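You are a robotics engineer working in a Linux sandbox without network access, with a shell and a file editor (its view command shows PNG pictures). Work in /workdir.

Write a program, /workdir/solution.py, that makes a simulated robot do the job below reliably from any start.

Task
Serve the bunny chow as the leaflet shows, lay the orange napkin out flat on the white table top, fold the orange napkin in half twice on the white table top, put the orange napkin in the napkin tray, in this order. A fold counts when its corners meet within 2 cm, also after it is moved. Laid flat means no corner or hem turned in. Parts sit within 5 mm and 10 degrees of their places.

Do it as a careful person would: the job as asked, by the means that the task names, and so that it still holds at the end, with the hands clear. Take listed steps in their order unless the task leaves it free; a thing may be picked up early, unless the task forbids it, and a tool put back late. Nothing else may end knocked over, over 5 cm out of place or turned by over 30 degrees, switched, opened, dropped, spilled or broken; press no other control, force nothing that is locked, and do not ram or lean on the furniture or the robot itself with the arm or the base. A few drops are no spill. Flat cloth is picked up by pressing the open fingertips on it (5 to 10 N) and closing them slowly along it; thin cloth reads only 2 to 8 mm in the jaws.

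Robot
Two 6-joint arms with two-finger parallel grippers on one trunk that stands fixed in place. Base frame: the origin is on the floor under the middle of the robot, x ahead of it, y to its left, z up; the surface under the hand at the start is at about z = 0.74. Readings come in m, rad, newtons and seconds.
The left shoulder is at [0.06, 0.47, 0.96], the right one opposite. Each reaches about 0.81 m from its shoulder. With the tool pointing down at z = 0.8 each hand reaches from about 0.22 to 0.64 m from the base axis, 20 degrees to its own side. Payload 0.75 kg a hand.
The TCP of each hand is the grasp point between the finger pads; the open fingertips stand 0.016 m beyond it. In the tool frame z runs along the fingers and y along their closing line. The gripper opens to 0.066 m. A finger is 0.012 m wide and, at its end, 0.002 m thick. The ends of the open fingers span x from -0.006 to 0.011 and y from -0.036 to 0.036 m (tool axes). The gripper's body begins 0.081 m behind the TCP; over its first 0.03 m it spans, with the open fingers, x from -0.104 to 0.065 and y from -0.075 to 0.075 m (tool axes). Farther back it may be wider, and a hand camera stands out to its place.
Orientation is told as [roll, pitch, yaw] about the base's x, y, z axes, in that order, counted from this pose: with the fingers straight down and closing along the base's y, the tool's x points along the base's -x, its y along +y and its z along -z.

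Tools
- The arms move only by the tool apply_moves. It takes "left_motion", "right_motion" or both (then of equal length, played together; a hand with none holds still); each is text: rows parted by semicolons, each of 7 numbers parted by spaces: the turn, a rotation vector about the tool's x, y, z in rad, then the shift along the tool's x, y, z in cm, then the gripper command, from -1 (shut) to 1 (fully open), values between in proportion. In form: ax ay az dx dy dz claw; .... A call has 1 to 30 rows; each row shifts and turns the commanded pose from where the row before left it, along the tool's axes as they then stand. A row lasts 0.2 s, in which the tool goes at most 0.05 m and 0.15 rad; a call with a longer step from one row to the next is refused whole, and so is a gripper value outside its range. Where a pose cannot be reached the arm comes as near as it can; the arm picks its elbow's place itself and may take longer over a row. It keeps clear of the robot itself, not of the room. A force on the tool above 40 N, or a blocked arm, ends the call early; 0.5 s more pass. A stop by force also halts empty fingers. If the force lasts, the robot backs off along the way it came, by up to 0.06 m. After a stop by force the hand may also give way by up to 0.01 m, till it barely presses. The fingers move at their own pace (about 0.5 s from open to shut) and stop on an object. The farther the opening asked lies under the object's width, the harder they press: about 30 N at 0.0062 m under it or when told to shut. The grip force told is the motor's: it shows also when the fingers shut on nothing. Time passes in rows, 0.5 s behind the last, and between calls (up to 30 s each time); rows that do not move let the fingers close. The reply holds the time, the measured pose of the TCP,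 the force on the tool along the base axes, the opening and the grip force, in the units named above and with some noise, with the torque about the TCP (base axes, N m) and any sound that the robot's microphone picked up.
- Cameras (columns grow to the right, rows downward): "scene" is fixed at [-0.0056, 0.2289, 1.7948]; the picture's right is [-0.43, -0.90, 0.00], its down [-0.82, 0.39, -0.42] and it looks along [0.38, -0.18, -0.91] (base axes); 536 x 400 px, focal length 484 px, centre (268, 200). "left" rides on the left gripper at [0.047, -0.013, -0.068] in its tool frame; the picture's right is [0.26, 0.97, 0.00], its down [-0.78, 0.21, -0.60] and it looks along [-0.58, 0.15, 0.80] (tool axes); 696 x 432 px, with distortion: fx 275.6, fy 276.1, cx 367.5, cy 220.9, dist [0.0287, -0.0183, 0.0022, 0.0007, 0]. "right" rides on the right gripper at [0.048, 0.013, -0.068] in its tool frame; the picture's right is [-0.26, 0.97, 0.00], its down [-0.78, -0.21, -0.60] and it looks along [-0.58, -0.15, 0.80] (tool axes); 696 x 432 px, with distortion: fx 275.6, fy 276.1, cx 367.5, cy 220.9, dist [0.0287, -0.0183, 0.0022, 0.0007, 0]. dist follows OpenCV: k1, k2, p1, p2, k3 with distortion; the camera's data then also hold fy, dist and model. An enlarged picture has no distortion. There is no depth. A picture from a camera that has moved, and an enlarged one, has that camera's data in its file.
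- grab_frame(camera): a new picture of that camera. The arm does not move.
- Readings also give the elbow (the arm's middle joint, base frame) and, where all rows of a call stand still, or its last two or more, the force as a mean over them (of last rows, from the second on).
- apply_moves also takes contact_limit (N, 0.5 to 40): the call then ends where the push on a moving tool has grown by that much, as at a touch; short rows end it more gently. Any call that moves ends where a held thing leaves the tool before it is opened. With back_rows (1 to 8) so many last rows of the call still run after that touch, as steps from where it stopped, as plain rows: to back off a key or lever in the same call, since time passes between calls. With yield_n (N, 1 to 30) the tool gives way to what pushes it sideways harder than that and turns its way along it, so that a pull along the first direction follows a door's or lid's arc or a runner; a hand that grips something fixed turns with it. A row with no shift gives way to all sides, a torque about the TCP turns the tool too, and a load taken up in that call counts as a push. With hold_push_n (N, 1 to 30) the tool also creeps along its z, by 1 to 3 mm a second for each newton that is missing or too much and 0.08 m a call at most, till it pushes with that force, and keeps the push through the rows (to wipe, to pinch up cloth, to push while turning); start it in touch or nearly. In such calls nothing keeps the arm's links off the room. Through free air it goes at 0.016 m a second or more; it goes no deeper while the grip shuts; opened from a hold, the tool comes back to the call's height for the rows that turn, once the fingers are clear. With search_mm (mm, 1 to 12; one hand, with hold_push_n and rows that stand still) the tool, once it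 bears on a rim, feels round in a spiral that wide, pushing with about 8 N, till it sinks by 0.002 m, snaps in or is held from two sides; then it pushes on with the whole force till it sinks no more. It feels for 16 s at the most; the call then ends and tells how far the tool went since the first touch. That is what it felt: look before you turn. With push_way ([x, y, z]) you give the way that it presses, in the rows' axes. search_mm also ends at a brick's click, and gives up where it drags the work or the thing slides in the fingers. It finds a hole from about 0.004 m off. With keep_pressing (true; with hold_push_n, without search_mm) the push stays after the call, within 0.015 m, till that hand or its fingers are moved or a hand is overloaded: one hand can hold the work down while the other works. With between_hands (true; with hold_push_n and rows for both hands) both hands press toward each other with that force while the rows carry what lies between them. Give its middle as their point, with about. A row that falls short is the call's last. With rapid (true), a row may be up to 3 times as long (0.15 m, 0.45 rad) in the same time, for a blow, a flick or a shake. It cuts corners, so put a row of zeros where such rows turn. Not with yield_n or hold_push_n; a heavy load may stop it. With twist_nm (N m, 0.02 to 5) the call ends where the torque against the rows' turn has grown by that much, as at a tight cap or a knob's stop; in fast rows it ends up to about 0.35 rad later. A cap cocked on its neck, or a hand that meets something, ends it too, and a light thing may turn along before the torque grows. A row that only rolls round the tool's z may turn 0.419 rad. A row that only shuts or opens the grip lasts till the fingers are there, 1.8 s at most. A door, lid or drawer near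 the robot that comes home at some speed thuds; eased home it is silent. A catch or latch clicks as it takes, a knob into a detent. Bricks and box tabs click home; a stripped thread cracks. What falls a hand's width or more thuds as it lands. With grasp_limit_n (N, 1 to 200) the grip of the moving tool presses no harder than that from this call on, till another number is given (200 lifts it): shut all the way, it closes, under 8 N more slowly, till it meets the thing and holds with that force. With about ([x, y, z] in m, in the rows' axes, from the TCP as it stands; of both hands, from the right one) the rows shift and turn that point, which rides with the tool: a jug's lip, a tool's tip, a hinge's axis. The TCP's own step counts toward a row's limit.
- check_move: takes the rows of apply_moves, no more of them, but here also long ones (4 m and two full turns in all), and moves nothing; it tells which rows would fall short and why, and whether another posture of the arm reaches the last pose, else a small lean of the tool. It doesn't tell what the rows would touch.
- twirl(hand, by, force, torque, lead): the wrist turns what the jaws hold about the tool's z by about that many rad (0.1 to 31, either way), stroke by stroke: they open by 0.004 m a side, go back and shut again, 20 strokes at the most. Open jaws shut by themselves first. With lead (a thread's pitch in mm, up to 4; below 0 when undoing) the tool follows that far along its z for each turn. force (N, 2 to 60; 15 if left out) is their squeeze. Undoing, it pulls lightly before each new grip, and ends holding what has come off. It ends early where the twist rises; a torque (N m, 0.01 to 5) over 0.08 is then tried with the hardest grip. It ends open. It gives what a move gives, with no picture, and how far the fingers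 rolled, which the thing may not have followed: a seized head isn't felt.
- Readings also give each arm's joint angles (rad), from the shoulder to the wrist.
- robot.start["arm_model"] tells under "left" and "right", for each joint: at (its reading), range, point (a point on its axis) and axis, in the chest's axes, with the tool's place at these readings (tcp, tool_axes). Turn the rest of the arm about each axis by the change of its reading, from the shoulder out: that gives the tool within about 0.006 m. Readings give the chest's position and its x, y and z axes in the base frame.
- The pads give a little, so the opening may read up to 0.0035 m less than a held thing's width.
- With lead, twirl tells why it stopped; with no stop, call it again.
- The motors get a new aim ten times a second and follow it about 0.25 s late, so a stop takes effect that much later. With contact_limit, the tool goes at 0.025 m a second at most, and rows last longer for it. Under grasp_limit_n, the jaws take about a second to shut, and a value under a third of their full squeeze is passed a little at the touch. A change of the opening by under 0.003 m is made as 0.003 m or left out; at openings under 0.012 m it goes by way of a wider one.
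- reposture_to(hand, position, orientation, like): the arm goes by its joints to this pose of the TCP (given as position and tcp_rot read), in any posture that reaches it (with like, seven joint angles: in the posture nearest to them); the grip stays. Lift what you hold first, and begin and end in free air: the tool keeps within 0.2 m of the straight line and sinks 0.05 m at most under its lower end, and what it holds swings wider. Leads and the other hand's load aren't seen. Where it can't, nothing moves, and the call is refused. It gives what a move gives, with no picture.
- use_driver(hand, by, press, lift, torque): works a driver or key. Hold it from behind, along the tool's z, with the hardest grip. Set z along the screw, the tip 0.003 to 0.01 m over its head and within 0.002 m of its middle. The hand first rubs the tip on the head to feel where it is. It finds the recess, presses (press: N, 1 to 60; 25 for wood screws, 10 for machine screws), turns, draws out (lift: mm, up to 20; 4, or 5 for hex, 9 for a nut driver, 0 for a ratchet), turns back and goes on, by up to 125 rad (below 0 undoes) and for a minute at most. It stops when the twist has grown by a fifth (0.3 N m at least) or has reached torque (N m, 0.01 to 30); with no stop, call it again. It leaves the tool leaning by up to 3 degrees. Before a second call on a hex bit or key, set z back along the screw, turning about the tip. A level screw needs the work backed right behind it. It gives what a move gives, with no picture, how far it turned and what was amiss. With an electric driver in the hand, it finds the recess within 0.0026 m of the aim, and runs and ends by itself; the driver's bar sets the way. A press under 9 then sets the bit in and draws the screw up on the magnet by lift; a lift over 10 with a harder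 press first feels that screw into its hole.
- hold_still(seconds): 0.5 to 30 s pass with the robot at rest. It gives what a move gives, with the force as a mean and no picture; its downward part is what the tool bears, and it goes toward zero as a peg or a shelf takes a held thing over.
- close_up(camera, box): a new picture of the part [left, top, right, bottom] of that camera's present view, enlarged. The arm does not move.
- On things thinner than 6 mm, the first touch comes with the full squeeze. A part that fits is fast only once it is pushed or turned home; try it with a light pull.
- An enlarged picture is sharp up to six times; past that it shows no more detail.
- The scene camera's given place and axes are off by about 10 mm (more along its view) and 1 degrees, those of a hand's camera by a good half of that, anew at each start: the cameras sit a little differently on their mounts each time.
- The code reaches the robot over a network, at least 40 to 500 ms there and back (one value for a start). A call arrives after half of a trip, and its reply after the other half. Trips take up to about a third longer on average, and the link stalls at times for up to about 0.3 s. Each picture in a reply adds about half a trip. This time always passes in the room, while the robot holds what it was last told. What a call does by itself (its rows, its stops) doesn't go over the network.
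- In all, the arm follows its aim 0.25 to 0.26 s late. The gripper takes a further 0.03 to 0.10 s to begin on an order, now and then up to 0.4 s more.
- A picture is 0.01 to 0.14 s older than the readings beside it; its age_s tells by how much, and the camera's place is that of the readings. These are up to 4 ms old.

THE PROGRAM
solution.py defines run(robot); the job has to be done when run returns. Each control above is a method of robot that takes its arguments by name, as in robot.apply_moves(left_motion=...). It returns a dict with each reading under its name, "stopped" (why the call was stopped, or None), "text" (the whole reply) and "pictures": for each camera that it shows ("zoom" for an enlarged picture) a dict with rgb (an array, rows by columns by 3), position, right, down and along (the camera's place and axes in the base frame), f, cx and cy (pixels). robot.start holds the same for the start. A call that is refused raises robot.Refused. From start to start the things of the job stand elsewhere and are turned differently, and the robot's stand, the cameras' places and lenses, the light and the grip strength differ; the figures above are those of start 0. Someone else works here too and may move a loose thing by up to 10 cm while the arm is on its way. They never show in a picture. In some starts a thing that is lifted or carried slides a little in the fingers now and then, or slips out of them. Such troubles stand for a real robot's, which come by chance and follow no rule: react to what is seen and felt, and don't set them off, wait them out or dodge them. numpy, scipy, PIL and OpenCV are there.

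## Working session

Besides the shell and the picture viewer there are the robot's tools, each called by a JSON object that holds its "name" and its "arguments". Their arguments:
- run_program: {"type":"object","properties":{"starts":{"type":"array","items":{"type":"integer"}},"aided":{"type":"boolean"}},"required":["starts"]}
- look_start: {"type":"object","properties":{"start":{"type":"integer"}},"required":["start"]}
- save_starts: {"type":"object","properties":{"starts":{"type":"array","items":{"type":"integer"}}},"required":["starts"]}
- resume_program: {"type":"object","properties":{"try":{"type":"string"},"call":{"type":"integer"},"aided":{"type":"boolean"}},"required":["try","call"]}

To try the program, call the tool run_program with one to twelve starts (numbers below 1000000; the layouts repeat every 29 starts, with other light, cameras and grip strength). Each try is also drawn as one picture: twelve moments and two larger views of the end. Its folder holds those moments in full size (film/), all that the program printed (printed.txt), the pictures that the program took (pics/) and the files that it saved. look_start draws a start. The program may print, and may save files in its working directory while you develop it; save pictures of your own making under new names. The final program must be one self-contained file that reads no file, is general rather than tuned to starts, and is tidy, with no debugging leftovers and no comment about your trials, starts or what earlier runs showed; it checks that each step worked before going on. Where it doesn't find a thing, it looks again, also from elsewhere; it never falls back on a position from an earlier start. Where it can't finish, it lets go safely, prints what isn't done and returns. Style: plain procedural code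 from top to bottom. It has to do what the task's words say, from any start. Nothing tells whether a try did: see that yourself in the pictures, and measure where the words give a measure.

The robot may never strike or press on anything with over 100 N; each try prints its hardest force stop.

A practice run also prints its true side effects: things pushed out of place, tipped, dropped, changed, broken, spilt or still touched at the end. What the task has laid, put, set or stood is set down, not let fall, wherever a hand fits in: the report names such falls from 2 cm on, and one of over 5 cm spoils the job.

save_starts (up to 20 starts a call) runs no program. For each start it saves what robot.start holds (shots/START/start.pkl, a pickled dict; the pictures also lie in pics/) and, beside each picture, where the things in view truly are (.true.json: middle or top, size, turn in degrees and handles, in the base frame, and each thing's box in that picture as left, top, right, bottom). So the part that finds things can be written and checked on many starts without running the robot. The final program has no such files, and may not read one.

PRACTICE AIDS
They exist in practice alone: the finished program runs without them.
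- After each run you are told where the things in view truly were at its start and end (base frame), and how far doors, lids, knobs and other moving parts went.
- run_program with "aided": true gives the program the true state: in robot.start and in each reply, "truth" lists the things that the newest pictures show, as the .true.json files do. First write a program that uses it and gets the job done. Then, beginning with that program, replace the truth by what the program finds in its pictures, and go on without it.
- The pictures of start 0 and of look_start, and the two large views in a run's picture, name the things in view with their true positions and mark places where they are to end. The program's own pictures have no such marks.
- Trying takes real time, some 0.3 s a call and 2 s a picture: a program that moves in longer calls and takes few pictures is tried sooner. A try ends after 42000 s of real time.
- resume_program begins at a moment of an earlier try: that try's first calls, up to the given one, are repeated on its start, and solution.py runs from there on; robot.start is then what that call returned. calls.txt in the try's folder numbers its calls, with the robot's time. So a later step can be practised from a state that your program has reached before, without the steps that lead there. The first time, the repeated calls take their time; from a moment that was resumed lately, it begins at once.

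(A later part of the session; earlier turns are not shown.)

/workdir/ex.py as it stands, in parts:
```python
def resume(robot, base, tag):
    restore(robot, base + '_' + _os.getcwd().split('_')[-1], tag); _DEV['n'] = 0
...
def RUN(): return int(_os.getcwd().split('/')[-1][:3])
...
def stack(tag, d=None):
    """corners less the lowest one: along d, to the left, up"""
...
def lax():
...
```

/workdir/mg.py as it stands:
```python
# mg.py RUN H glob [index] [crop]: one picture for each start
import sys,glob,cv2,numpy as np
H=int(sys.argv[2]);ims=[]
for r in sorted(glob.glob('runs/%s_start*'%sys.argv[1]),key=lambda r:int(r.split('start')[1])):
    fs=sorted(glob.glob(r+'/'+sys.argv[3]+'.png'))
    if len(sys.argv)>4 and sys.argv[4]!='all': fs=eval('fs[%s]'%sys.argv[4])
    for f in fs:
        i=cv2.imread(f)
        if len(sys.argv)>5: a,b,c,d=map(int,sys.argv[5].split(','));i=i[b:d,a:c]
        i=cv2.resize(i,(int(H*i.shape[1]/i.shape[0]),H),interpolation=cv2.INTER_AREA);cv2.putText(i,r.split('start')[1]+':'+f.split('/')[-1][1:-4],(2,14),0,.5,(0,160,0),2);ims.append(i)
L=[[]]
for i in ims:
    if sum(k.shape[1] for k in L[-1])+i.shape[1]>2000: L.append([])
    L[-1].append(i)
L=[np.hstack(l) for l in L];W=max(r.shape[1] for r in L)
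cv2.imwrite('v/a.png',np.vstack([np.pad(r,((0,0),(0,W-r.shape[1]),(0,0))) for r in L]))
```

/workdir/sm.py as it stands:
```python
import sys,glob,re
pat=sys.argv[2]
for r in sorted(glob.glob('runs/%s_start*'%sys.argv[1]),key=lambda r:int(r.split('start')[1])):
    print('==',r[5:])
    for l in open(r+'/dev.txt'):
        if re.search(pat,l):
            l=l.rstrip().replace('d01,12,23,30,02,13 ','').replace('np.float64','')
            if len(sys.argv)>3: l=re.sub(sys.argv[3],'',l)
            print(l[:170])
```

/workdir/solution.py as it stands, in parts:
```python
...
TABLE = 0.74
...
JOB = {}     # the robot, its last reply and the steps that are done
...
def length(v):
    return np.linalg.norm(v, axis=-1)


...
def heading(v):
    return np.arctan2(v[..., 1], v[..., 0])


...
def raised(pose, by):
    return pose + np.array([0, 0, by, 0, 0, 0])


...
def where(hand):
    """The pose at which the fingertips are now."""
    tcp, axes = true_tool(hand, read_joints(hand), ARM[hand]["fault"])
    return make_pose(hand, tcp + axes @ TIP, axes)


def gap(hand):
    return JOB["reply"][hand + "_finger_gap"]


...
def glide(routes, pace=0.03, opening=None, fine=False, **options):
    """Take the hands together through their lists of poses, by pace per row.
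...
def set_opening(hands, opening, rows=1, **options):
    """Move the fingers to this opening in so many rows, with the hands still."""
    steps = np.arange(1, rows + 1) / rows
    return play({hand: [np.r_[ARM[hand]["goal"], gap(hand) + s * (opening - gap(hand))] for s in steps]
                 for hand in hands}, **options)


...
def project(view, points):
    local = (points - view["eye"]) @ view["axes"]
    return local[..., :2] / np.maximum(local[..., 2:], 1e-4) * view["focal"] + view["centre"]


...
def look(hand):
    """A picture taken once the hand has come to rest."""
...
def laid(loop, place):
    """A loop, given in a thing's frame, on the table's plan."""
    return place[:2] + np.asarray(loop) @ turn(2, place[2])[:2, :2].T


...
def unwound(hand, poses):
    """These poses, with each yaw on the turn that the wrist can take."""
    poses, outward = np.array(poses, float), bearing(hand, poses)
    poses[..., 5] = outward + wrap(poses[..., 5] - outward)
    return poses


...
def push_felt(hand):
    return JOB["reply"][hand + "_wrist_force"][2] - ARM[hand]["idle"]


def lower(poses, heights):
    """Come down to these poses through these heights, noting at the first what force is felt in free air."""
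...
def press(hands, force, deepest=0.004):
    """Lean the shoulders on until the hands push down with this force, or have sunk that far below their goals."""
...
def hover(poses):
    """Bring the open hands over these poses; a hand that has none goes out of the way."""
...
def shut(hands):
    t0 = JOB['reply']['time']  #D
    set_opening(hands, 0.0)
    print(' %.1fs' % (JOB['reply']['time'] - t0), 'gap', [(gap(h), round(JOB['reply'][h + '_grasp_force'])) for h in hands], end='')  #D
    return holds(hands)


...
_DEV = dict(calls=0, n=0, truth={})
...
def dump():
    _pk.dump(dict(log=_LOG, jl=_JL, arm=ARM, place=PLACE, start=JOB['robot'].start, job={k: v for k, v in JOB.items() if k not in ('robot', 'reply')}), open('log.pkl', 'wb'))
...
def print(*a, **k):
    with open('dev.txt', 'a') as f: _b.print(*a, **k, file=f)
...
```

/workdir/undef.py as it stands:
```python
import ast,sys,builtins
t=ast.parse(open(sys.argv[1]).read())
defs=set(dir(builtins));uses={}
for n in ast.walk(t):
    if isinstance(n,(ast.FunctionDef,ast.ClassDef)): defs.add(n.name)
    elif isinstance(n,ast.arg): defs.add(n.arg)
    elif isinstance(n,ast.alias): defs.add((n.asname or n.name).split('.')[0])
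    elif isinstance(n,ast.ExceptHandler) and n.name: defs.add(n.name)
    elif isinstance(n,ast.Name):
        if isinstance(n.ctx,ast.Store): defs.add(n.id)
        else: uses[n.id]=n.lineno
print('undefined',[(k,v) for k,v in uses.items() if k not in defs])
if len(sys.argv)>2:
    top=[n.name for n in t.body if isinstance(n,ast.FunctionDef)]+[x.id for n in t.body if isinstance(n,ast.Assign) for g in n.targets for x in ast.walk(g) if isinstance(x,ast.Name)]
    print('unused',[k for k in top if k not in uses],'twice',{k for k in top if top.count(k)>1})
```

View /workdir/v/a.png

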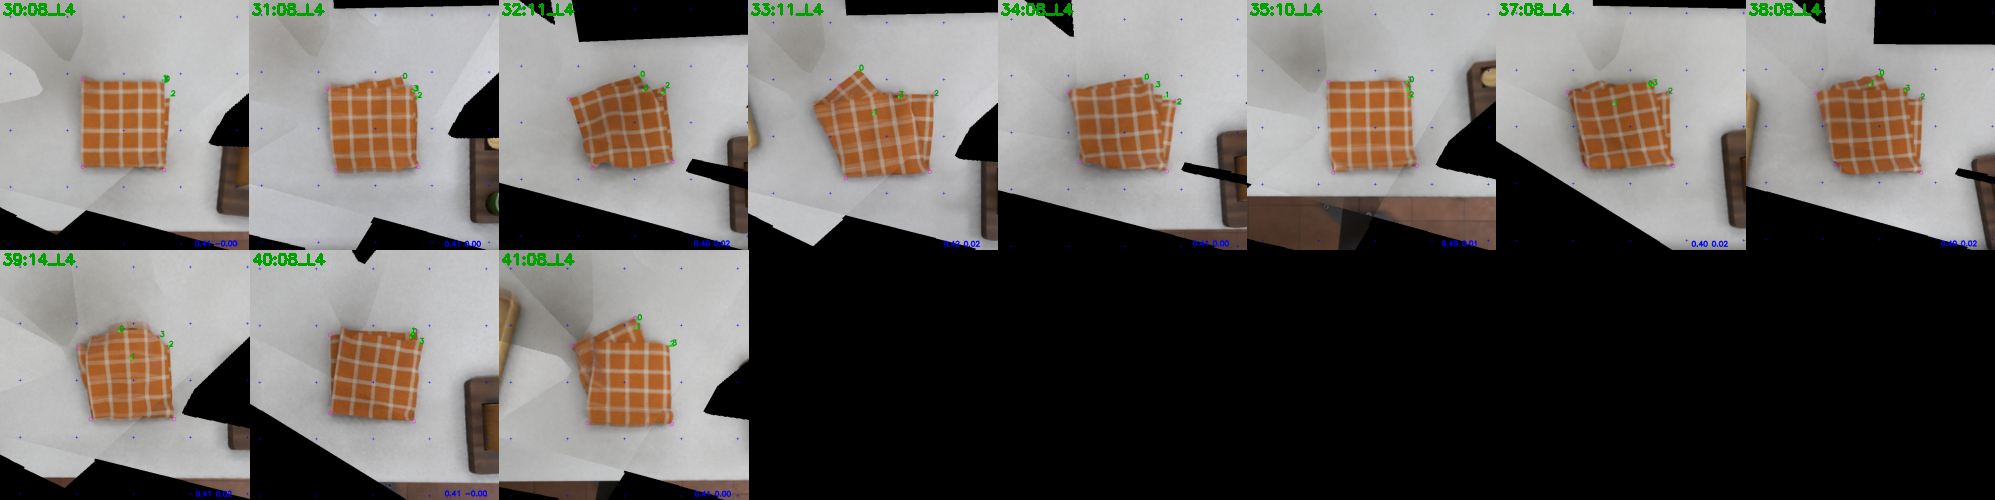

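```bash
cd /workdir; python3 mg.py 126 360 'x*hang*' 1:2
```

```text
(no output)
```

View /workdir/v/a.png

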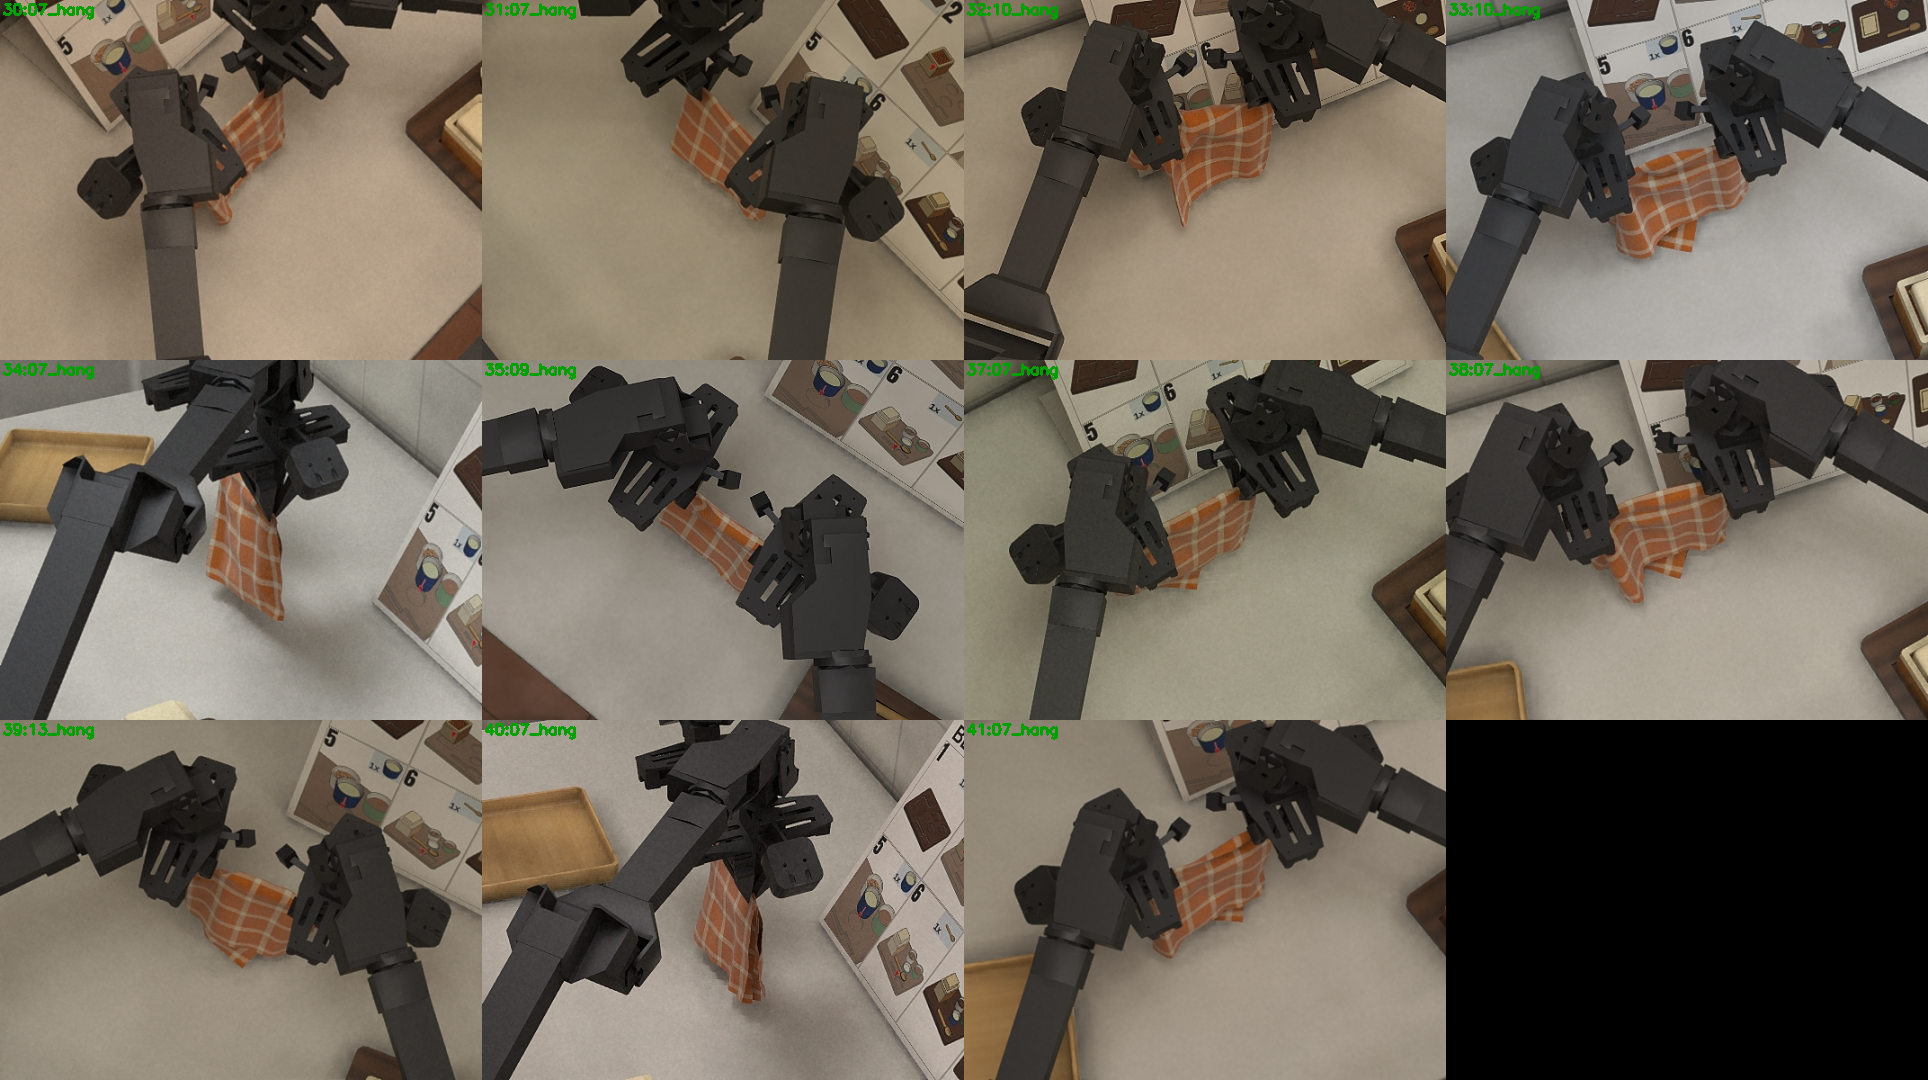

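```bash
cd /workdir; grep -n -A22 '^def press\|^def lower\|^def push_felt' src/*.py | grep -v '#D$' | cut -d- -f3- | head -70; head -c 600 runs/126_start37/calls.txt; grep -n 'checkpoint' runs/126_start37/dev.txt; tail -30 runs/126_start36/dev.txt | cut -c1-200
```

```text
src/p4_room.py:104:def push_felt(hand):
    return JOB["reply"][hand + "_wrist_force"][2] - ARM[hand]["idle"]


src/p4_room.py:108:def lower(poses, heights):
    """Come down to these poses through these heights, noting at the first what force is felt in free air."""
    for step, height in enumerate(heights):
        creep({hand: raised(pose, height) for hand, pose in poses.items()}, pace=0.012)
        if not step:
            for hand in poses:
                ARM[hand]["idle"] = JOB["reply"][hand + "_wrist_force"][2]


src/p4_room.py:117:def press(hands, force, deepest=0.004):
    """Lean the shoulders on until the hands push down with this force, or have sunk that far below their goals."""
    for _ in range(8):
        weak = [hand for hand in hands if push_felt(hand) < force - 1 and where(hand)[2] > ARM[hand]["goal"][2] - deepest]
        if not weak:
            return
        for hand in weak:
            ARM[hand]["lead"][1] += np.clip((force - push_felt(hand)) / 700, 0.002, 0.012)
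        play({hand: [np.r_[ARM[hand]["goal"], ARM[hand]["opening"]]] * 2 for hand in weak})
1 0.9 s reposture_to
2 1.8 s reposture_to
3 4.0 s apply_moves
4 4.2 s grab_frame
5 4.5 s grab_frame
6 6.3 s apply_moves
7 6.5 s grab_frame
8 6.8 s grab_frame
9 7.1 s grab_frame
10 7.3 s grab_frame
11 9.2 s apply_moves
12 9.3 s grab_frame
13 9.6 s grab_frame
14 16.3 s apply_moves
15 16.5 s grab_frame
16 16.7 s grab_frame
17 17.1 s grab_frame
18 17.4 s grab_frame
19 24.5 s apply_moves
20 25.6 s apply_moves
21 25.7 s grab_frame
22 26.0 s grab_frame
23 26.4 s grab_frame
24 29.9 s apply_moves
25 30.0 s grab_frame
26 30.3 s grab_frame
27 30.7 s grab_frame
28 31.0 s grab_frame
29 34.7 s apply_moves
357:checkpoint served call 236 time 330.4
68:checkpoint room call 289 time 438.5
80:checkpoint pull341 call 341 time 527.9
84:checkpoint flat call 362 time 566.0
94:checkpoint f1 call 390 time 624.6
97:checkpoint turned call 414 time 674.7
105:checkpoint f2 call 435 time 722.5
123:checkpoint tray call 514 time 840.5
VARIANT (0.056, 13, 0.013, 0.001)
   grip loaf right [ 0.    0.    0.04  0.   -0.   -1.57  0.06] 0.0504 5.6 [ 0.4  0.7 -1.3]
   held loaf 136 0.86 [-1.8 -0.4 -0.7] [ 0.1 -1.7  0. ]
   aim [-0.7 -1.1 -0.7  2.4 30.4  8.9] (40, 0.8)
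   EST-TRUE held [-4.4  2.9  0.5] base [-5.1  3.5] yaw 182
   pressed [-0.1  0.3  0.4] 3.0   end [-0.1 -1.5 -1.3] 2.7
   held loaf 139 0.89 [ 0.3  0.  -1.8] [-0.   0.3 -0.1]
   TRUE loaf [ 2.9 -0.9] yaw 0 tilt 0 [0.749, 0.809]
   seen [ 1. -2.] yaw 0.1 high -0.9 tilt 0.4 share 0.94 0.0
   TRUE loaf [ 0.9 -1.8] yaw 0 tilt 0 [0.749, 0.809]
Not done: plug, chutney, carrot, raita, spoon, napkin laid flat, first fold, second fold, napkin in the tray, board back in its place
END ['loaf'] 139.6
   TRUE loaf [ 0.9 -1.8] yaw 0 tilt 0 [0.749, 0.809]
```

```bash
cd /workdir; python3 sm.py 121 'FOLD 2|F2|TRAY' | cut -c1-140 | awk '/^==/{n=0} {n++; if(n<=4)print}' | head -60; cat e44.py
```

```text
== 121_start18
FOLD 2 [0.17 0.98] 0>3: -3,0,0 1>3: -298,-1,0 2>3: -294,0,1 | z 1 top 7 max 298
F2 max 283 rel 32,103,-1 -101,-147,-1 -10,-108,-1 c3 [496. 133.   2.] open 0.36 top 37
TRAY max 160 rel 30,-102,-5 -33,-156,-6 10,-27,-1 c3 [371. 407.   7.] open 0.29 top 51
== 121_start19
FOLD 2 [-0.01  1.  ] 0>3: -2,1,-1 1>3: -295,2,1 2>3: -294,4,5 | z 2 top 8 max 295
F2 max 47 rel -3,-16,0 -41,-22,8 -22,-7,4 c3 [487.  47.   1.] open 0.26 top 25
TRAY max 36 rel -10,-21,-1 -35,-5,6 -18,8,7 c3 [539. 359.   7.] open 0.28 top 22
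== 121_start20
FOLD 2 [0.1  0.99] 0>3: 9,6,0 1>3: -284,2,1 2>3: -293,21,1 | z 1 top 13 max 303
F2 max 293 rel 48,112,-1 -96,-143,1 -35,-57,1 c3 [481. 107.   2.] open 0.33 top 41
== 121_start21
FOLD 2 [-0.06  1.  ] 0>3: -14,4,0 1>3: -305,23,3 2>3: -296,0,0 | z 1 top 15 max 306
F2 max 45 rel -4,-1,0 -37,-25,7 -3,-11,2 c3 [461.  38.   1.] open 0.27 top 21
TRAY max 28 rel -2,0,1 -16,-9,7 10,3,2 c3 [454. 258.   7.] open 0.27 top 27
== 121_start22
FOLD 2 [-0.03  1.  ] 0>3: 22,3,0 1>3: -272,-12,0 2>3: -279,-9,0 | z 1 top 15 max 302
F2 max 113 rel 4,6,1 -14,-105,1 19,-82,0 c3 [453. 111.   1.] open 0.25 top 34
== 121_start23
FOLD 2 [0. 1.] 0>3: 8,-3,-9 1>3: -286,-7,-9 2>3: -283,-3,-8 | z 10 top 15 max 294
F2 max 26 rel 0,-23,4 7,-24,5 5,-23,9 c3 [478.  88.   8.] open 0.25 top 20
TRAY max 9 rel 2,-2,0 -1,-9,3 2,-5,3 c3 [472. 360.   6.] open 0.26 top 21
== 121_start24
FOLD 2 [0.04 1.  ] 0>3: 0,0,-5 1>3: -295,-2,-5 2>3: -293,1,-4 | z 6 top 8 max 295
F2 max 59 rel 23,-43,0 24,-54,3 38,-34,0 c3 [448.  81.   1.] open 0.27 top 26
== 121_start25
FOLD 2 [0.07 1.  ] 0>3: -3,5,-3 1>3: -300,10,-2 2>3: -297,3,-1 | z 4 top 14 max 300
F2 max 42 rel 25,0,2 2,-34,-6 12,-24,2 c3 [457.  82.   7.] open 0.27 top 19
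TRAY max 24 rel 2,-2,0 11,-21,2 19,-7,1 c3 [470. 426.   6.] open 0.25 top 32
== 121_start26
FOLD 2 [0.02 1.  ] 0>3: 9,8,-4 1>3: -282,-4,-3 2>3: -295,17,-3 | z 5 top 13 max 304
F2 max 267 rel 29,158,5 3,-108,1 -7,-12,0 c3 [448.  67.   1.] open 0.27 top 48
== 121_start27
FOLD 2 [0.04 1.  ] 0>3: -4,5,-1 1>3: -296,-3,-1 2>3: -293,0,0 | z 2 top 13 max 296
F2 max 43 rel -6,-5,0 -26,-34,1 -17,-25,-1 c3 [479.  83.   2.] open 0.27 top 20
TRAY max 142 rel -7,-60,24 -27,-89,22 20,45,9 c3 [394. 303.   6.] open 0.28 top 52
== 121_start28
FOLD 2 [-0.14  0.99] 0>3: 21,-11,-1 1>3: -276,-12,-1 2>3: -280,3,-1 | z 2 top 16 max 301
F2 max 269 rel -41,98,-1 -13,-170,3 3,-68,0 c3 [420. 124.   2.] open 0.24 top 49
TRAY max 163 rel -78,-51,-17 36,62,7 -33,47,-9 c3 [385. 309.  18.] open 0.3 top 44
== 121_start29
FOLD 2 [0.01 1.  ] 0>3: 11,3,-2 1>3: -284,2,-2 2>3: -293,13,-2 | z 3 top 8 max 304
F2 max 203 rel -74,71,-2 5,-116,2 0,-21,12 c3 [441.  52.   3.] open 0.23 top 53
def run(robot):
    resume(robot,'122','turned');lax()
    V['pinch2']=[(.064,8,.014,.002),(.064,13,.014,.002),(.056,13,.012,.001)][(RUN()-123)%3];print(V)
    try: fold(JOB['Q'],2);rel('F2');checkpoint('f2');lies_in_layers(4)
    finally: dump()
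```

```bash
cd /workdir; cat runs/122_start14/dev.txt | cut -c1-170 | head -30; cat build.sh show.sh; sed -n 1,103p src/p4_room.py | grep -v '#D$'
```

```text
FOLD 1 [-1.   -0.01] 2>1: -286,-2,0 3>0: -292,-5,0 | z 1 top 8 
   cost [0, 0] [ 0.44  0.16  0.74  0.   -0.15 -1.56] [ 0.45 -0.1   0.74  0.   -0.15  1.58]
   touch [ 1 -2  3] 7N 46 [1 0 3] 8N 46 3.0s [0.0115, 0.0135]   gathered 2>1: -254,2,0 3>0: -253,1,0 | z 1 top 25 
   lift [5, 7] 4 1.0s gap [(0.002, 33), (0.0018, 33)]   pinched 2>1: -258,5,0 3>0: -259,0,0 | z 1 top 23 
   hang 2>1: -18,9,7 3>0: -1,2,-4 | z 11 top 166 
   low [11, 11] [0.0018, 0.0018] 2>1: 7,8,0 3>0: -9,7,0 | z 1 top 21 
   off 2>1: 8,8,0 3>0: -10,6,0 | z 1 top 16 
L2 share 0.477 [0.5  0.75 0.74 0.53] [-5. -3. -6.  0.] 471,187,1 487,-107,1 479,-115,1 481,181,1 open 0.5 top 16 d01,12,23,30,02,13 [294, 11, 296, 12, 302, 288]
checkpoint f1 call 357 time 548.3
L2 share 0.481 [0.71 0.8  0.64 0.43] [-7. -3. -4.  3.] 575,-47,1 282,-79,1 274,-72,1 569,-57,1 open 0.51 top 15 d01,12,23,30,02,13 [295, 11, 295, 12, 302, 288]
checkpoint turned call 379 time 596.0
FOLD 2 [-1.   -0.05] 1>2: -8,7,0 0>2: -302,-9,0 3>2: -295,1,0 | z 1 top 15 max 302
   cost [5, 6] [0.42 0.06 0.74 0.   0.22 1.62] [ 0.42 -0.05  0.74  0.    0.22 -1.52]
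   touch [ 0 -1  4] 7N 52 [2 2 4] 7N 52 2.6s [0.0145, 0.0147]   gathered 1>2: -3,4,0 0>2: -278,-15,0 3>2: -265,-2,0 | z 1 top 21 max 279
   lift [3, 2] 4 1.1s gap [(0.0025, 33), (0.0018, 33)]   pinched 1>2: 2,2,-1 0>2: -279,-15,-1 3>2: -265,4,-1 | z 2 top 34 max 282
   hang 1>2: 20,-31,-16 0>2: 15,-30,-16 3>2: -22,6,4 | z 17 top 180 max 60
   [398] stop:  [('left ', 'row 9: joint 6 at its end (1 is at the shoulder); short by 0.004 m and 0.')]
   low [46, 42] [0.0025, 0.0018] 1>2: -2,-32,-3 0>2: -7,-21,-3 3>2: -15,4,-3 | z 4 top 69 max 38
   [400] stop:  [('left ', 'row 2: joint 6 at its end (1 is at the shoulder); short by 0.011 m and 0.')]
   off 1>2: -4,-32,-4 0>2: -9,-20,-3 3>2: -16,4,-3 | z 4 top 50 max 38
F2 max 38 rel -4,24,0 -9,37,-1 -15,5,3 c3 [516. -42.   1.] open 0.26 top 50
checkpoint f2 call 401 time 642.4
L4 share 0.255 [0.56 0.   0.71 0.  ] [-5. -4. -3. -3.] 508,-19,1 502,-7,0 500,-39,4 516,-42,1 open 0.27 top 41 d01,12,23,30,02,13 [13, 32, 17, 24, 22, 38]
   carry costs [407, 610, 913, 1111, 508, 612, 213, 811] [0.5236 0.4721 1.1641]
   astride 1>2: -4,-32,-4 0>2: -9,-20,-3 3>2: -15,4,-3 | z 4 top 40 max 37
 1.4s gap [(0.004, 33)]   gripped 1>2: -1,-31,-3 0>2: -10,-18,-3 3>2: -7,2,-3 | z 4 top 37 max 34
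   hang 1>2: -4,-20,-4 0>2: -18,-10,-12 3>2: -31,-30,1 | z 32 top 180 max 43
   low [20] [0.002] 1>2: -19,-10,-1 0>2: -25,-3,0 3>2: -28,26,0 | z 6 top 32 max 38
   off 1>2: -19,-10,-2 0>2: -25,-3,-1 3>2: -28,26,-1 | z 7 top 32 max 38
TRAY max 38 rel 24,15,0 28,24,-1 10,36,1 c3 [610. 488.   6.] open 0.26 top 32
#!/bin/bash
# build.sh [experiment files]: concatenates the sources into solution.py; with none, the final program
cd /workdir
if [ -n "$1" ]; then cat src/p*.py dev_hooks.py "$@" > solution.py; else cat src/p*.py | grep -v '#D$' > solution.py; fi
cat src/p*.py | grep -v '#D$' > lib.py; python3 -m py_compile solution.py lib.py
#!/bin/bash
# show.sh N: dev.txt of the newest N runs, and a montage with one row for each
cd /workdir; R=$(ls -d runs/* | tail -$1); for r in $R; do echo "== $r"; cat $r/dev.txt | cut -c1-${4:-230}; done
python3 - "${2:-330}" "${3:-x*}" $R <<'P'
import sys,cv2,numpy as np,glob
H=int(sys.argv[1]);rows=[]
for r in sys.argv[3:]:
    ims=[]
    for f in sorted(glob.glob(r+'/'+sys.argv[2]+'.png')):
        i=cv2.imread(f);i=cv2.resize(i,(int(H*i.shape[1]/i.shape[0]),H),interpolation=cv2.INTER_AREA);cv2.putText(i,r.split('start')[1]+':'+f.split('/')[-1][1:-4],(2,14),0,.5,(0,120,0),2);ims.append(i)
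    rows+=ims
L=[[]]
for i in rows:
    if sum(k.shape[1] for k in L[-1])+i.shape[1]>2000: L.append([])
    L[-1].append(i)
L=[np.hstack(l) for l in L];W=max(r.shape[1] for r in L)
cv2.imwrite('v/a.png',np.vstack([np.pad(r,((0,0),(0,W-r.shape[1]),(0,0))) for r in L]))
P


# ---------------------------------------------------------------- keeping clear

# The hand's body as boxes of (x from, x to, half y, back from, back to), counted from the fingertips.
HAND_BOXES = ((-0.04, 0.028, 0.078, 0.088, 0.122), (0.028, 0.062, 0.024, 0.085, 0.11),
              (-0.12, -0.04, 0.027, 0.11, 0.155), (-0.043, 0.025, 0.04, 0.13, 0.21))
DECK_FRONT, DECK_TOP = 0.165, 0.89


def hand_points(opening):
    """Points on the hand's surface in the tool's axes, the fingers' ends left out."""
    points = [(x, sign * (opening / 2 + y), -back) for back in (0.008, 0.018, 0.03, 0.045, 0.06, 0.075)
              for x in (-0.005 - 0.4 * back, 0.0, 0.005 + 0.26 * back)
              for y in (0.09 * back, 0.002 + min(0.42 * back, 0.028)) for sign in (-1, 1)]
    for low, high, half, *backs in HAND_BOXES:
        points += [(x, y, -back) for x in np.linspace(low, high, 3) for y in np.linspace(-half, half, 2 + int(half / 0.015))
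                   for back in backs]
    return np.array(points)


def clearance(poses, points, skip=()):
    """For each pose, how near these points of the hand come to anything."""
    points = poses[..., None, :3] + points @ np.swapaxes(attitude(poses), -1, -2)
    gaps = [points[..., 2] - TABLE + 0.012, np.maximum(points[..., 0] - DECK_FRONT + 0.01, points[..., 2] - DECK_TOP)]
    gaps += [np.maximum(*distance_to(name, points)) for name in PLACE if name in SIZE and name not in skip]
    if "leaflet" in PLACE:
        aside = np.abs(own_frame(PLACE["leaflet"], points)[..., 1]) - LEAFLET_HALF
        gaps.append(np.max([0.9 * before_leaflet(points), aside, points[..., 2] - TABLE - LEAFLET_HEIGHT], 0) - 0.004)
    return np.min(gaps, 0).min(-1)


def unwound(hand, poses):
    """These poses, with each yaw on the turn that the wrist can take."""
    poses, outward = np.array(poses, float), bearing(hand, poses)
    poses[..., 5] = outward + wrap(poses[..., 5] - outward)
    return poses


def strain(hand, poses):
    """0 where the arm is at ease, rising to 1 near its limits and to 100 beyond them."""
    q = joints_for(hand, poses)
    room = np.minimum(q - JOINT_LOW, JOINT_HIGH - q).min(-1)
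    return np.where(reachable(hand, poses), np.maximum(np.clip(1 - room / 0.2, 0, 1), np.clip(2 - q[..., 2] / 0.4, 0, 1)), 100.0)


def backed(poses, by):
    """These poses, drawn back along the fingers."""
    poses = np.array(poses, float)
    poses[..., :3] -= by * attitude(poses)[..., 2]
    return poses


def combinations(*choices):
    return np.stack(np.meshgrid(*choices, indexing="ij"), -1).reshape(-1, len(choices))


def travel(hand, goal, opening=None, load=None, skip=(), pace=0.03):
    """Go to a pose over whatever lies between; load holds points of what the hand carries."""
    start = ARM[hand]["goal"]
    points = np.vstack([hand_points(OPENING if load is None else gap(hand)), [[0, 0, 0]] if load is None else load])
    best = (-1.0, None)
    for height, pull in combinations(max(start[2], goal[2]) + np.arange(0, 0.15, 0.015), [0.0, 0.1]):
        first, last = np.r_[start[:2], height, start[3:]], np.r_[goal[:2], height, goal[3:]]
        middle = (first + last) / 2
        middle[0] = max(middle[0] - pull, min(middle[0], 0.32))
        room = clearance(np.vstack([np.linspace(first, middle, 12)[1:], np.linspace(middle, last, 12)[:-1]]), points, skip).min()
        if room > best[0] + 0.003:
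            best = (room, [first, middle, last, goal] if pull else [first, last, goal])
        if room > 0.028:
            break
    return glide({hand: best[1]}, pace, opening)


def park(hand):
    if length(ARM[hand]["goal"] - rest_pose(hand)) > 0.01:
        travel(hand, rest_pose(hand))


def view_pose(hand, target, distance, yaw=None):
    """A clear pose from which the hand's camera looks down on this point as steeply as it can."""
    target = at_height(target, TABLE)
    yaw = bearing(hand, target) / 2 if yaw is None else yaw
    angles = combinations([-0.3, 0.0, 0.3], np.arange(-0.7, 0.55, 0.1), yaw + np.arange(-1.2, 1.3, 0.3))
    poses = unwound(hand, aim_camera(hand, target, distance, angles))
    eyes, _ = camera_at(hand, poses[:, :3], attitude(poses), ARM[hand]["fault"])
    cost = (length(unit(eyes - target)[:, :2]) * 3 + np.abs(angles[:, 0]) + np.abs(angles[:, 2] - yaw) * 0.4 + strain(hand, poses)
            + 50 * (clearance(poses, hand_points(OPENING)) < 0.035) + 50 * (poses[:, 2] < TABLE + 0.09))
    return poses[cost.argmin()]


def nearer_hand(point):
    return "left" if point[1] > 0.05 else "right"


def look_at(hand, target, distance, **carrying):
    park(other(hand))
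    travel(hand, view_pose(hand, target, distance), **(carrying or {"opening": OPENING}))
    return look(hand)


# ---------------------------------------------------------------- touching down
```

```bash
cd /workdir; cat > e45.py <<'E'
def zoom(tag,hand='right',r=.035):
    v=look(hand);t=where(hand)[:3]+[0,0,.006];u=project(v,np.array([t]))[0];s=r*276/length(v['eye']-t)
    p=JOB['robot'].close_up(camera=hand,box=[int(max(0,u[0]-s*1.3)),int(max(0,u[1]-s)),int(min(696,u[0]+s*1.3)),int(min(432,u[1]+s))])['pictures']['zoom']
    _DEV['n']+=1;cv2.imwrite('x%02d_%s.png'%(_DEV['n'],tag),p['rgb'][...,::-1])
def run(robot):
    resume(robot,'122','turned');lax()
    op,F,inset,lim=[(.046,7,.016,200),(.046,14,.016,200),(.046,22,.016,200),(.046,14,.016,8)][(RUN()-127)%4];print(op,F,inset,lim)
    h='right';Q=JOB['Q'];stack('start',np.array([-1.,0]))
    near,far=Q[2,:2],Q[3,:2];yaw=heading(far-near);p=laid([length(far-near)/2,inset],np.r_[near,yaw])
    g={h:unwound(h,[*p,TABLE,0,-.35,yaw+np.pi/2])}
    try:
        hover(g);glide({h:raised(g[h],.04)},pace=.015,opening=op,grasp_limit_n=lim);lower(g,[.022,.01,.003]);press(g,F,.02)
        print('touch',((where(h)-g[h])*1e3).round()[:3],push_felt(h));zoom('touch')
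        set_opening(g,.028,3);print(gap(h));zoom('28')
        set_opening(g,.013,3);print(gap(h),push_felt(h));stack('gathered');zoom('13')
        shut(g);stack('shut');zoom('shut')
        for z in (.02,.05,.09):
            glide({h:raised(g[h],z)},pace=.008);stack('up %.2f %.4f %.0f'%(z,gap(h),JOB['reply'][h+'_grasp_force']))
            if z<.06: zoom('up',r=.035+z/2)
    finally: dump()
E
./build.sh ex.py e45.py && python3 undef.py solution.py
```

```text
undefined []
```

{"name": "resume_program", "arguments": {"try": "122_start14", "call": 379, "aided": true}}

```text
start 14: the program ran to its end; ended at 629 s after 32 calls; force stops 0; side effects: bc napkin is still touched; picture: runs/127_start14/film.png
truly, at the start (base frame, m): serving board middle [0.342, -0.11, 0.748], turned -89.0 degrees; curry-filled loaf middle [0.513, -0.287, 0.77], turned -31.0 degrees; bread plug middle [0.606, -0.083, 0.752], turned 174.0 degrees; sambal spoon middle [0.574, 0.01, 0.746], turned -164.0 degrees; carrot sambal dish middle [0.433, -0.435, 0.756], turned -149.0 degrees; chutney dish middle [0.612, -0.211, 0.756], turned -106.0 degrees; raita dish middle [0.633, -0.367, 0.756], turned -51.0 degrees; orange napkin middle [0.487, 0.172, 0.758], its own corners [[0.466, 0.178, 0.74], [0.434, 0.091, 0.757], [0.5, 0.05, 0.741], [0.572, 0.255, 0.741]], 31% lying open; white table top top [0.556, 0.04, 0.74], turned -90.0 degrees; tray top [0.516, 0.475, 0.745], turned -113.0 degrees
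truly, at the end (base frame, m): serving board middle [0.362, -0.278, 0.748], turned -85.0 degrees; curry-filled loaf middle [0.355, -0.216, 0.779], turned 95.0 degrees; bread plug middle [0.355, -0.215, 0.812], turned -85.0 degrees; sambal spoon middle [0.311, -0.321, 0.755], turned -83.0 degrees; carrot sambal dish middle [0.413, -0.285, 0.765], turned 125.0 degrees; chutney dish middle [0.418, -0.349, 0.765], turned -126.0 degrees; raita dish middle [0.361, -0.322, 0.765], turned -51.0 degrees; orange napkin middle [0.419, -0.012, 0.752], its own corners [[0.571, -0.056, 0.741], [0.286, -0.084, 0.741], [0.319, -0.108, 0.741], [0.516, -0.1, 0.741]], 49% lying open; white table top top [0.556, 0.04, 0.74], turned -90.0 degrees; tray top [0.516, 0.475, 0.745], turned -113.0 degrees; leaflet middle [0.765, -0.085, 0.873], turned -92.0 degrees; napkin tray middle [0.516, 0.475, 0.754], turned -113.0 degrees
```

{"name": "resume_program", "arguments": {"try": "122_start14", "call": 379, "aided": true}}

```text
start 14: the program ran to its end; ended at 625 s after 33 calls; force stops 0; side effects: bc napkin is still touched; picture: runs/128_start14/film.png
truly, at the start (base frame, m): serving board middle [0.342, -0.11, 0.748], turned -89.0 degrees; curry-filled loaf middle [0.513, -0.287, 0.77], turned -31.0 degrees; bread plug middle [0.606, -0.083, 0.752], turned 174.0 degrees; sambal spoon middle [0.574, 0.01, 0.746], turned -164.0 degrees; carrot sambal dish middle [0.433, -0.435, 0.756], turned -149.0 degrees; chutney dish middle [0.612, -0.211, 0.756], turned -106.0 degrees; raita dish middle [0.633, -0.367, 0.756], turned -51.0 degrees; orange napkin middle [0.487, 0.172, 0.758], its own corners [[0.466, 0.178, 0.74], [0.434, 0.091, 0.757], [0.5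, 0.05, 0.741], [0.572, 0.255, 0.741]], 31% lying open; white table top top [0.556, 0.04, 0.74], turned -90.0 degrees; tray top [0.516, 0.475, 0.745], turned -113.0 degrees
truly, at the end (base frame, m): serving board middle [0.362, -0.278, 0.748], turned -85.0 degrees; curry-filled loaf middle [0.355, -0.216, 0.779], turned 95.0 degrees; bread plug middle [0.355, -0.215, 0.812], turned -85.0 degrees; sambal spoon middle [0.311, -0.321, 0.755], turned -83.0 degrees; carrot sambal dish middle [0.413, -0.285, 0.765], turned 125.0 degrees; chutney dish middle [0.418, -0.349, 0.765], turned -126.0 degrees; raita dish middle [0.361, -0.322, 0.765], turned -51.0 degrees; orange napkin middle [0.42, -0.009, 0.754], its own corners [[0.577, -0.047, 0.741], [0.288, -0.081, 0.741], [0.327, -0.107, 0.741], [0.504, -0.104, 0.741]], 49% lying open; white table top top [0.556, 0.04, 0.74], turned -90.0 degrees; tray top [0.516, 0.475, 0.745], turned -113.0 degrees; leaflet middle [0.765, -0.085, 0.873], turned -92.0 degrees; napkin tray middle [0.516, 0.475, 0.754], turned -113.0 degrees
```

{"name": "resume_program", "arguments": {"try": "122_start14", "call": 379, "aided": true}}

```text
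start 14: the program ran to its end; ended at 629 s after 36 calls; force stops 0; side effects: bc napkin is still touched; picture: runs/129_start14/film.png
truly, at the start (base frame, m): serving board middle [0.342, -0.11, 0.748], turned -89.0 degrees; curry-filled loaf middle [0.513, -0.287, 0.77], turned -31.0 degrees; bread plug middle [0.606, -0.083, 0.752], turned 174.0 degrees; sambal spoon middle [0.574, 0.01, 0.746], turned -164.0 degrees; carrot sambal dish middle [0.433, -0.435, 0.756], turned -149.0 degrees; chutney dish middle [0.612, -0.211, 0.756], turned -106.0 degrees; raita dish middle [0.633, -0.367, 0.756], turned -51.0 degrees; orange napkin middle [0.487, 0.172, 0.758], its own corners [[0.466, 0.178, 0.74], [0.434, 0.091, 0.757], [0.5, 0.05, 0.741], [0.572, 0.255, 0.741]], 31% lying open; white table top top [0.556, 0.04, 0.74], turned -90.0 degrees; tray top [0.516, 0.475, 0.745], turned -113.0 degrees
truly, at the end (base frame, m): serving board middle [0.362, -0.278, 0.748], turned -85.0 degrees; curry-filled loaf middle [0.355, -0.216, 0.779], turned 95.0 degrees; bread plug middle [0.355, -0.215, 0.812], turned -85.0 degrees; sambal spoon middle [0.311, -0.321, 0.755], turned -83.0 degrees; chutney dish middle [0.418, -0.349, 0.765], turned -126.0 degrees; raita dish middle [0.361, -0.322, 0.765], turned -51.0 degrees; orange napkin middle [0.422, -0.009, 0.754], its own corners [[0.577, -0.047, 0.741], [0.289, -0.081, 0.741], [0.33, -0.106, 0.741], [0.507, -0.103, 0.741]], 48% lying open; white table top top [0.556, 0.04, 0.74], turned -90.0 degrees; tray top [0.516, 0.475, 0.745], turned -113.0 degrees; leaflet middle [0.765, -0.085, 0.873], turned -92.0 degrees; napkin tray middle [0.516, 0.475, 0.754], turned -113.0 degrees
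```

{"name": "resume_program", "arguments": {"try": "122_start14", "call": 379, "aided": true}}

```text
start 14: the program ran to its end; ended at 632 s after 33 calls; force stops 0; side effects: bc napkin is still touched; picture: runs/130_start14/film.png
truly, at the start (base frame, m): serving board middle [0.342, -0.11, 0.748], turned -89.0 degrees; curry-filled loaf middle [0.513, -0.287, 0.77], turned -31.0 degrees; bread plug middle [0.606, -0.083, 0.752], turned 174.0 degrees; sambal spoon middle [0.574, 0.01, 0.746], turned -164.0 degrees; carrot sambal dish middle [0.433, -0.435, 0.756], turned -149.0 degrees; chutney dish middle [0.612, -0.211, 0.756], turned -106.0 degrees; raita dish middle [0.633, -0.367, 0.756], turned -51.0 degrees; orange napkin middle [0.487, 0.172, 0.758], its own corners [[0.466, 0.178, 0.74], [0.434, 0.091, 0.757], [0.5, 0.05, 0.741], [0.572, 0.255, 0.741]], 31% lying open; white table top top [0.556, 0.04, 0.74], turned -90.0 degrees; tray top [0.516, 0.475, 0.745], turned -113.0 degrees
truly, at the end (base frame, m): serving board middle [0.362, -0.278, 0.748], turned -85.0 degrees; curry-filled loaf middle [0.355, -0.216, 0.779], turned 95.0 degrees; bread plug middle [0.355, -0.215, 0.812], turned -85.0 degrees; sambal spoon middle [0.311, -0.321, 0.755], turned -83.0 degrees; carrot sambal dish middle [0.413, -0.285, 0.765], turned 125.0 degrees; chutney dish middle [0.418, -0.349, 0.765], turned -126.0 degrees; raita dish middle [0.361, -0.322, 0.765], turned -51.0 degrees; orange napkin middle [0.421, -0.011, 0.754], its own corners [[0.575, -0.049, 0.741], [0.291, -0.083, 0.741], [0.329, -0.111, 0.741], [0.505, -0.105, 0.741]], 49% lying open; white table top top [0.556, 0.04, 0.74], turned -90.0 degrees; tray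 top [0.516, 0.475, 0.745], turned -113.0 degrees; leaflet middle [0.765, -0.085, 0.873], turned -92.0 degrees; napkin tray middle [0.516, 0.475, 0.754], turned -113.0 degrees
```

```bash
cd /workdir; ./show.sh 4 250
```

```text
== runs/127_start14
0.046 7 0.016 200
start 1>2: -8,7,0 0>2: -301,-25,0 3>2: -295,-15,0 | z 1 top 15 max 302
touch [1. 2. 5.] 7.1
0.0278
0.0112 5.5
gathered 1>2: 5,-2,-1 0>2: -275,-37,-1 3>2: -257,-19,-1 | z 2 top 16 max 282
 6.2s gap [(0.0022, 5)]shut 1>2: 4,-3,-1 0>2: -276,-37,-1 3>2: -256,-18,-1 | z 2 top 16 max 282
up 0.02 0.0022 6 1>2: 5,-2,-1 0>2: -278,-30,-1 3>2: -257,-11,-1 | z 2 top 16 max 284
up 0.05 0.0022 6 1>2: 6,-5,0 0>2: -279,-33,0 3>2: -251,-5,0 | z 1 top 38 max 286
up 0.09 0.0022 6 1>2: 33,-24,0 0>2: -252,-52,0 3>2: -197,-8,0 | z 1 top 77 max 286
== runs/128_start14
0.046 14 0.016 200
start 1>2: -8,7,0 0>2: -301,-25,0 3>2: -295,-15,0 | z 1 top 15 max 302
touch [3. 4. 4.] 13.799999999999999
0.0267
   [396] stop: row 3 (right hand): the held thing left the tool; the comma []
0.0135 -2.6999999999999997
gathered 1>2: 3,-1,0 0>2: -278,-36,0 3>2: -261,-19,0 | z 1 top 16 max 283
 1.8s gap [(0.002, 34)]shut 1>2: 6,-3,-1 0>2: -277,-37,-1 3>2: -258,-18,-1 | z 2 top 17 max 285
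up 0.02 0.0020 33 1>2: 6,-3,0 0>2: -283,-37,0 3>2: -257,-9,0 | z 1 top 20 max 291
up 0.05 0.0020 33 1>2: 11,-10,0 0>2: -278,-44,0 3>2: -240,-7,0 | z 1 top 49 max 291
up 0.09 0.0020 33 1>2: 39,-26,0 0>2: -250,-60,0 3>2: -177,-3,0 | z 1 top 86 max 291
== runs/129_start14
0.046 22 0.016 200
start 1>2: -8,7,0 0>2: -301,-25,0 3>2: -295,-15,0 | z 1 top 15 max 302
touch [3. 5. 4.] 21.2
   [395] stop: row 3 (right hand): the held thing left the tool; the comma []
0.0278
0.0132 -2.8000000000000003
gathered 1>2: 5,-2,-1 0>2: -279,-40,-1 3>2: -260,-22,-1 | z 2 top 16 max 287
 1.7s gap [(0.0018, 33)]shut 1>2: 6,-2,-1 0>2: -279,-40,-1 3>2: -259,-21,-1 | z 2 top 16 max 288
up 0.02 0.0018 33 1>2: 6,-3,-1 0>2: -281,-37,-1 3>2: -257,-13,-1 | z 2 top 21 max 289
up 0.05 0.0018 33 1>2: 11,-9,0 0>2: -277,-42,0 3>2: -241,-5,0 | z 1 top 48 max 290
up 0.09 0.0018 33 1>2: 40,-25,0 0>2: -248,-59,0 3>2: -178,-3,0 | z 1 top 86 max 290
== runs/130_start14
0.046 14 0.016 8
start 1>2: -8,7,0 0>2: -301,-25,0 3>2: -295,-15,0 | z 1 top 15 max 302
touch [2. 4. 4.] 14.3
0.0288
   [396] stop: row 3 (right hand): the held thing left the tool; the comma []
0.0115 -3.1
gathered 1>2: 2,-2,0 0>2: -275,-37,0 3>2: -257,-20,0 | z 1 top 16 max 279
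 1.6s gap [(0.002, 12)]shut 1>2: 2,-2,0 0>2: -275,-37,0 3>2: -256,-19,0 | z 1 top 17 max 279
up 0.02 0.0020 12 1>2: 1,-2,0 0>2: -282,-36,0 3>2: -259,-13,0 | z 1 top 21 max 285
up 0.05 0.0020 12 1>2: 8,-10,0 0>2: -276,-44,0 3>2: -241,-8,0 | z 1 top 49 max 286
up 0.09 0.0020 11 1>2: 38,-28,0 0>2: -246,-62,0 3>2: -176,-6,0 | z 1 top 86 max 286
```

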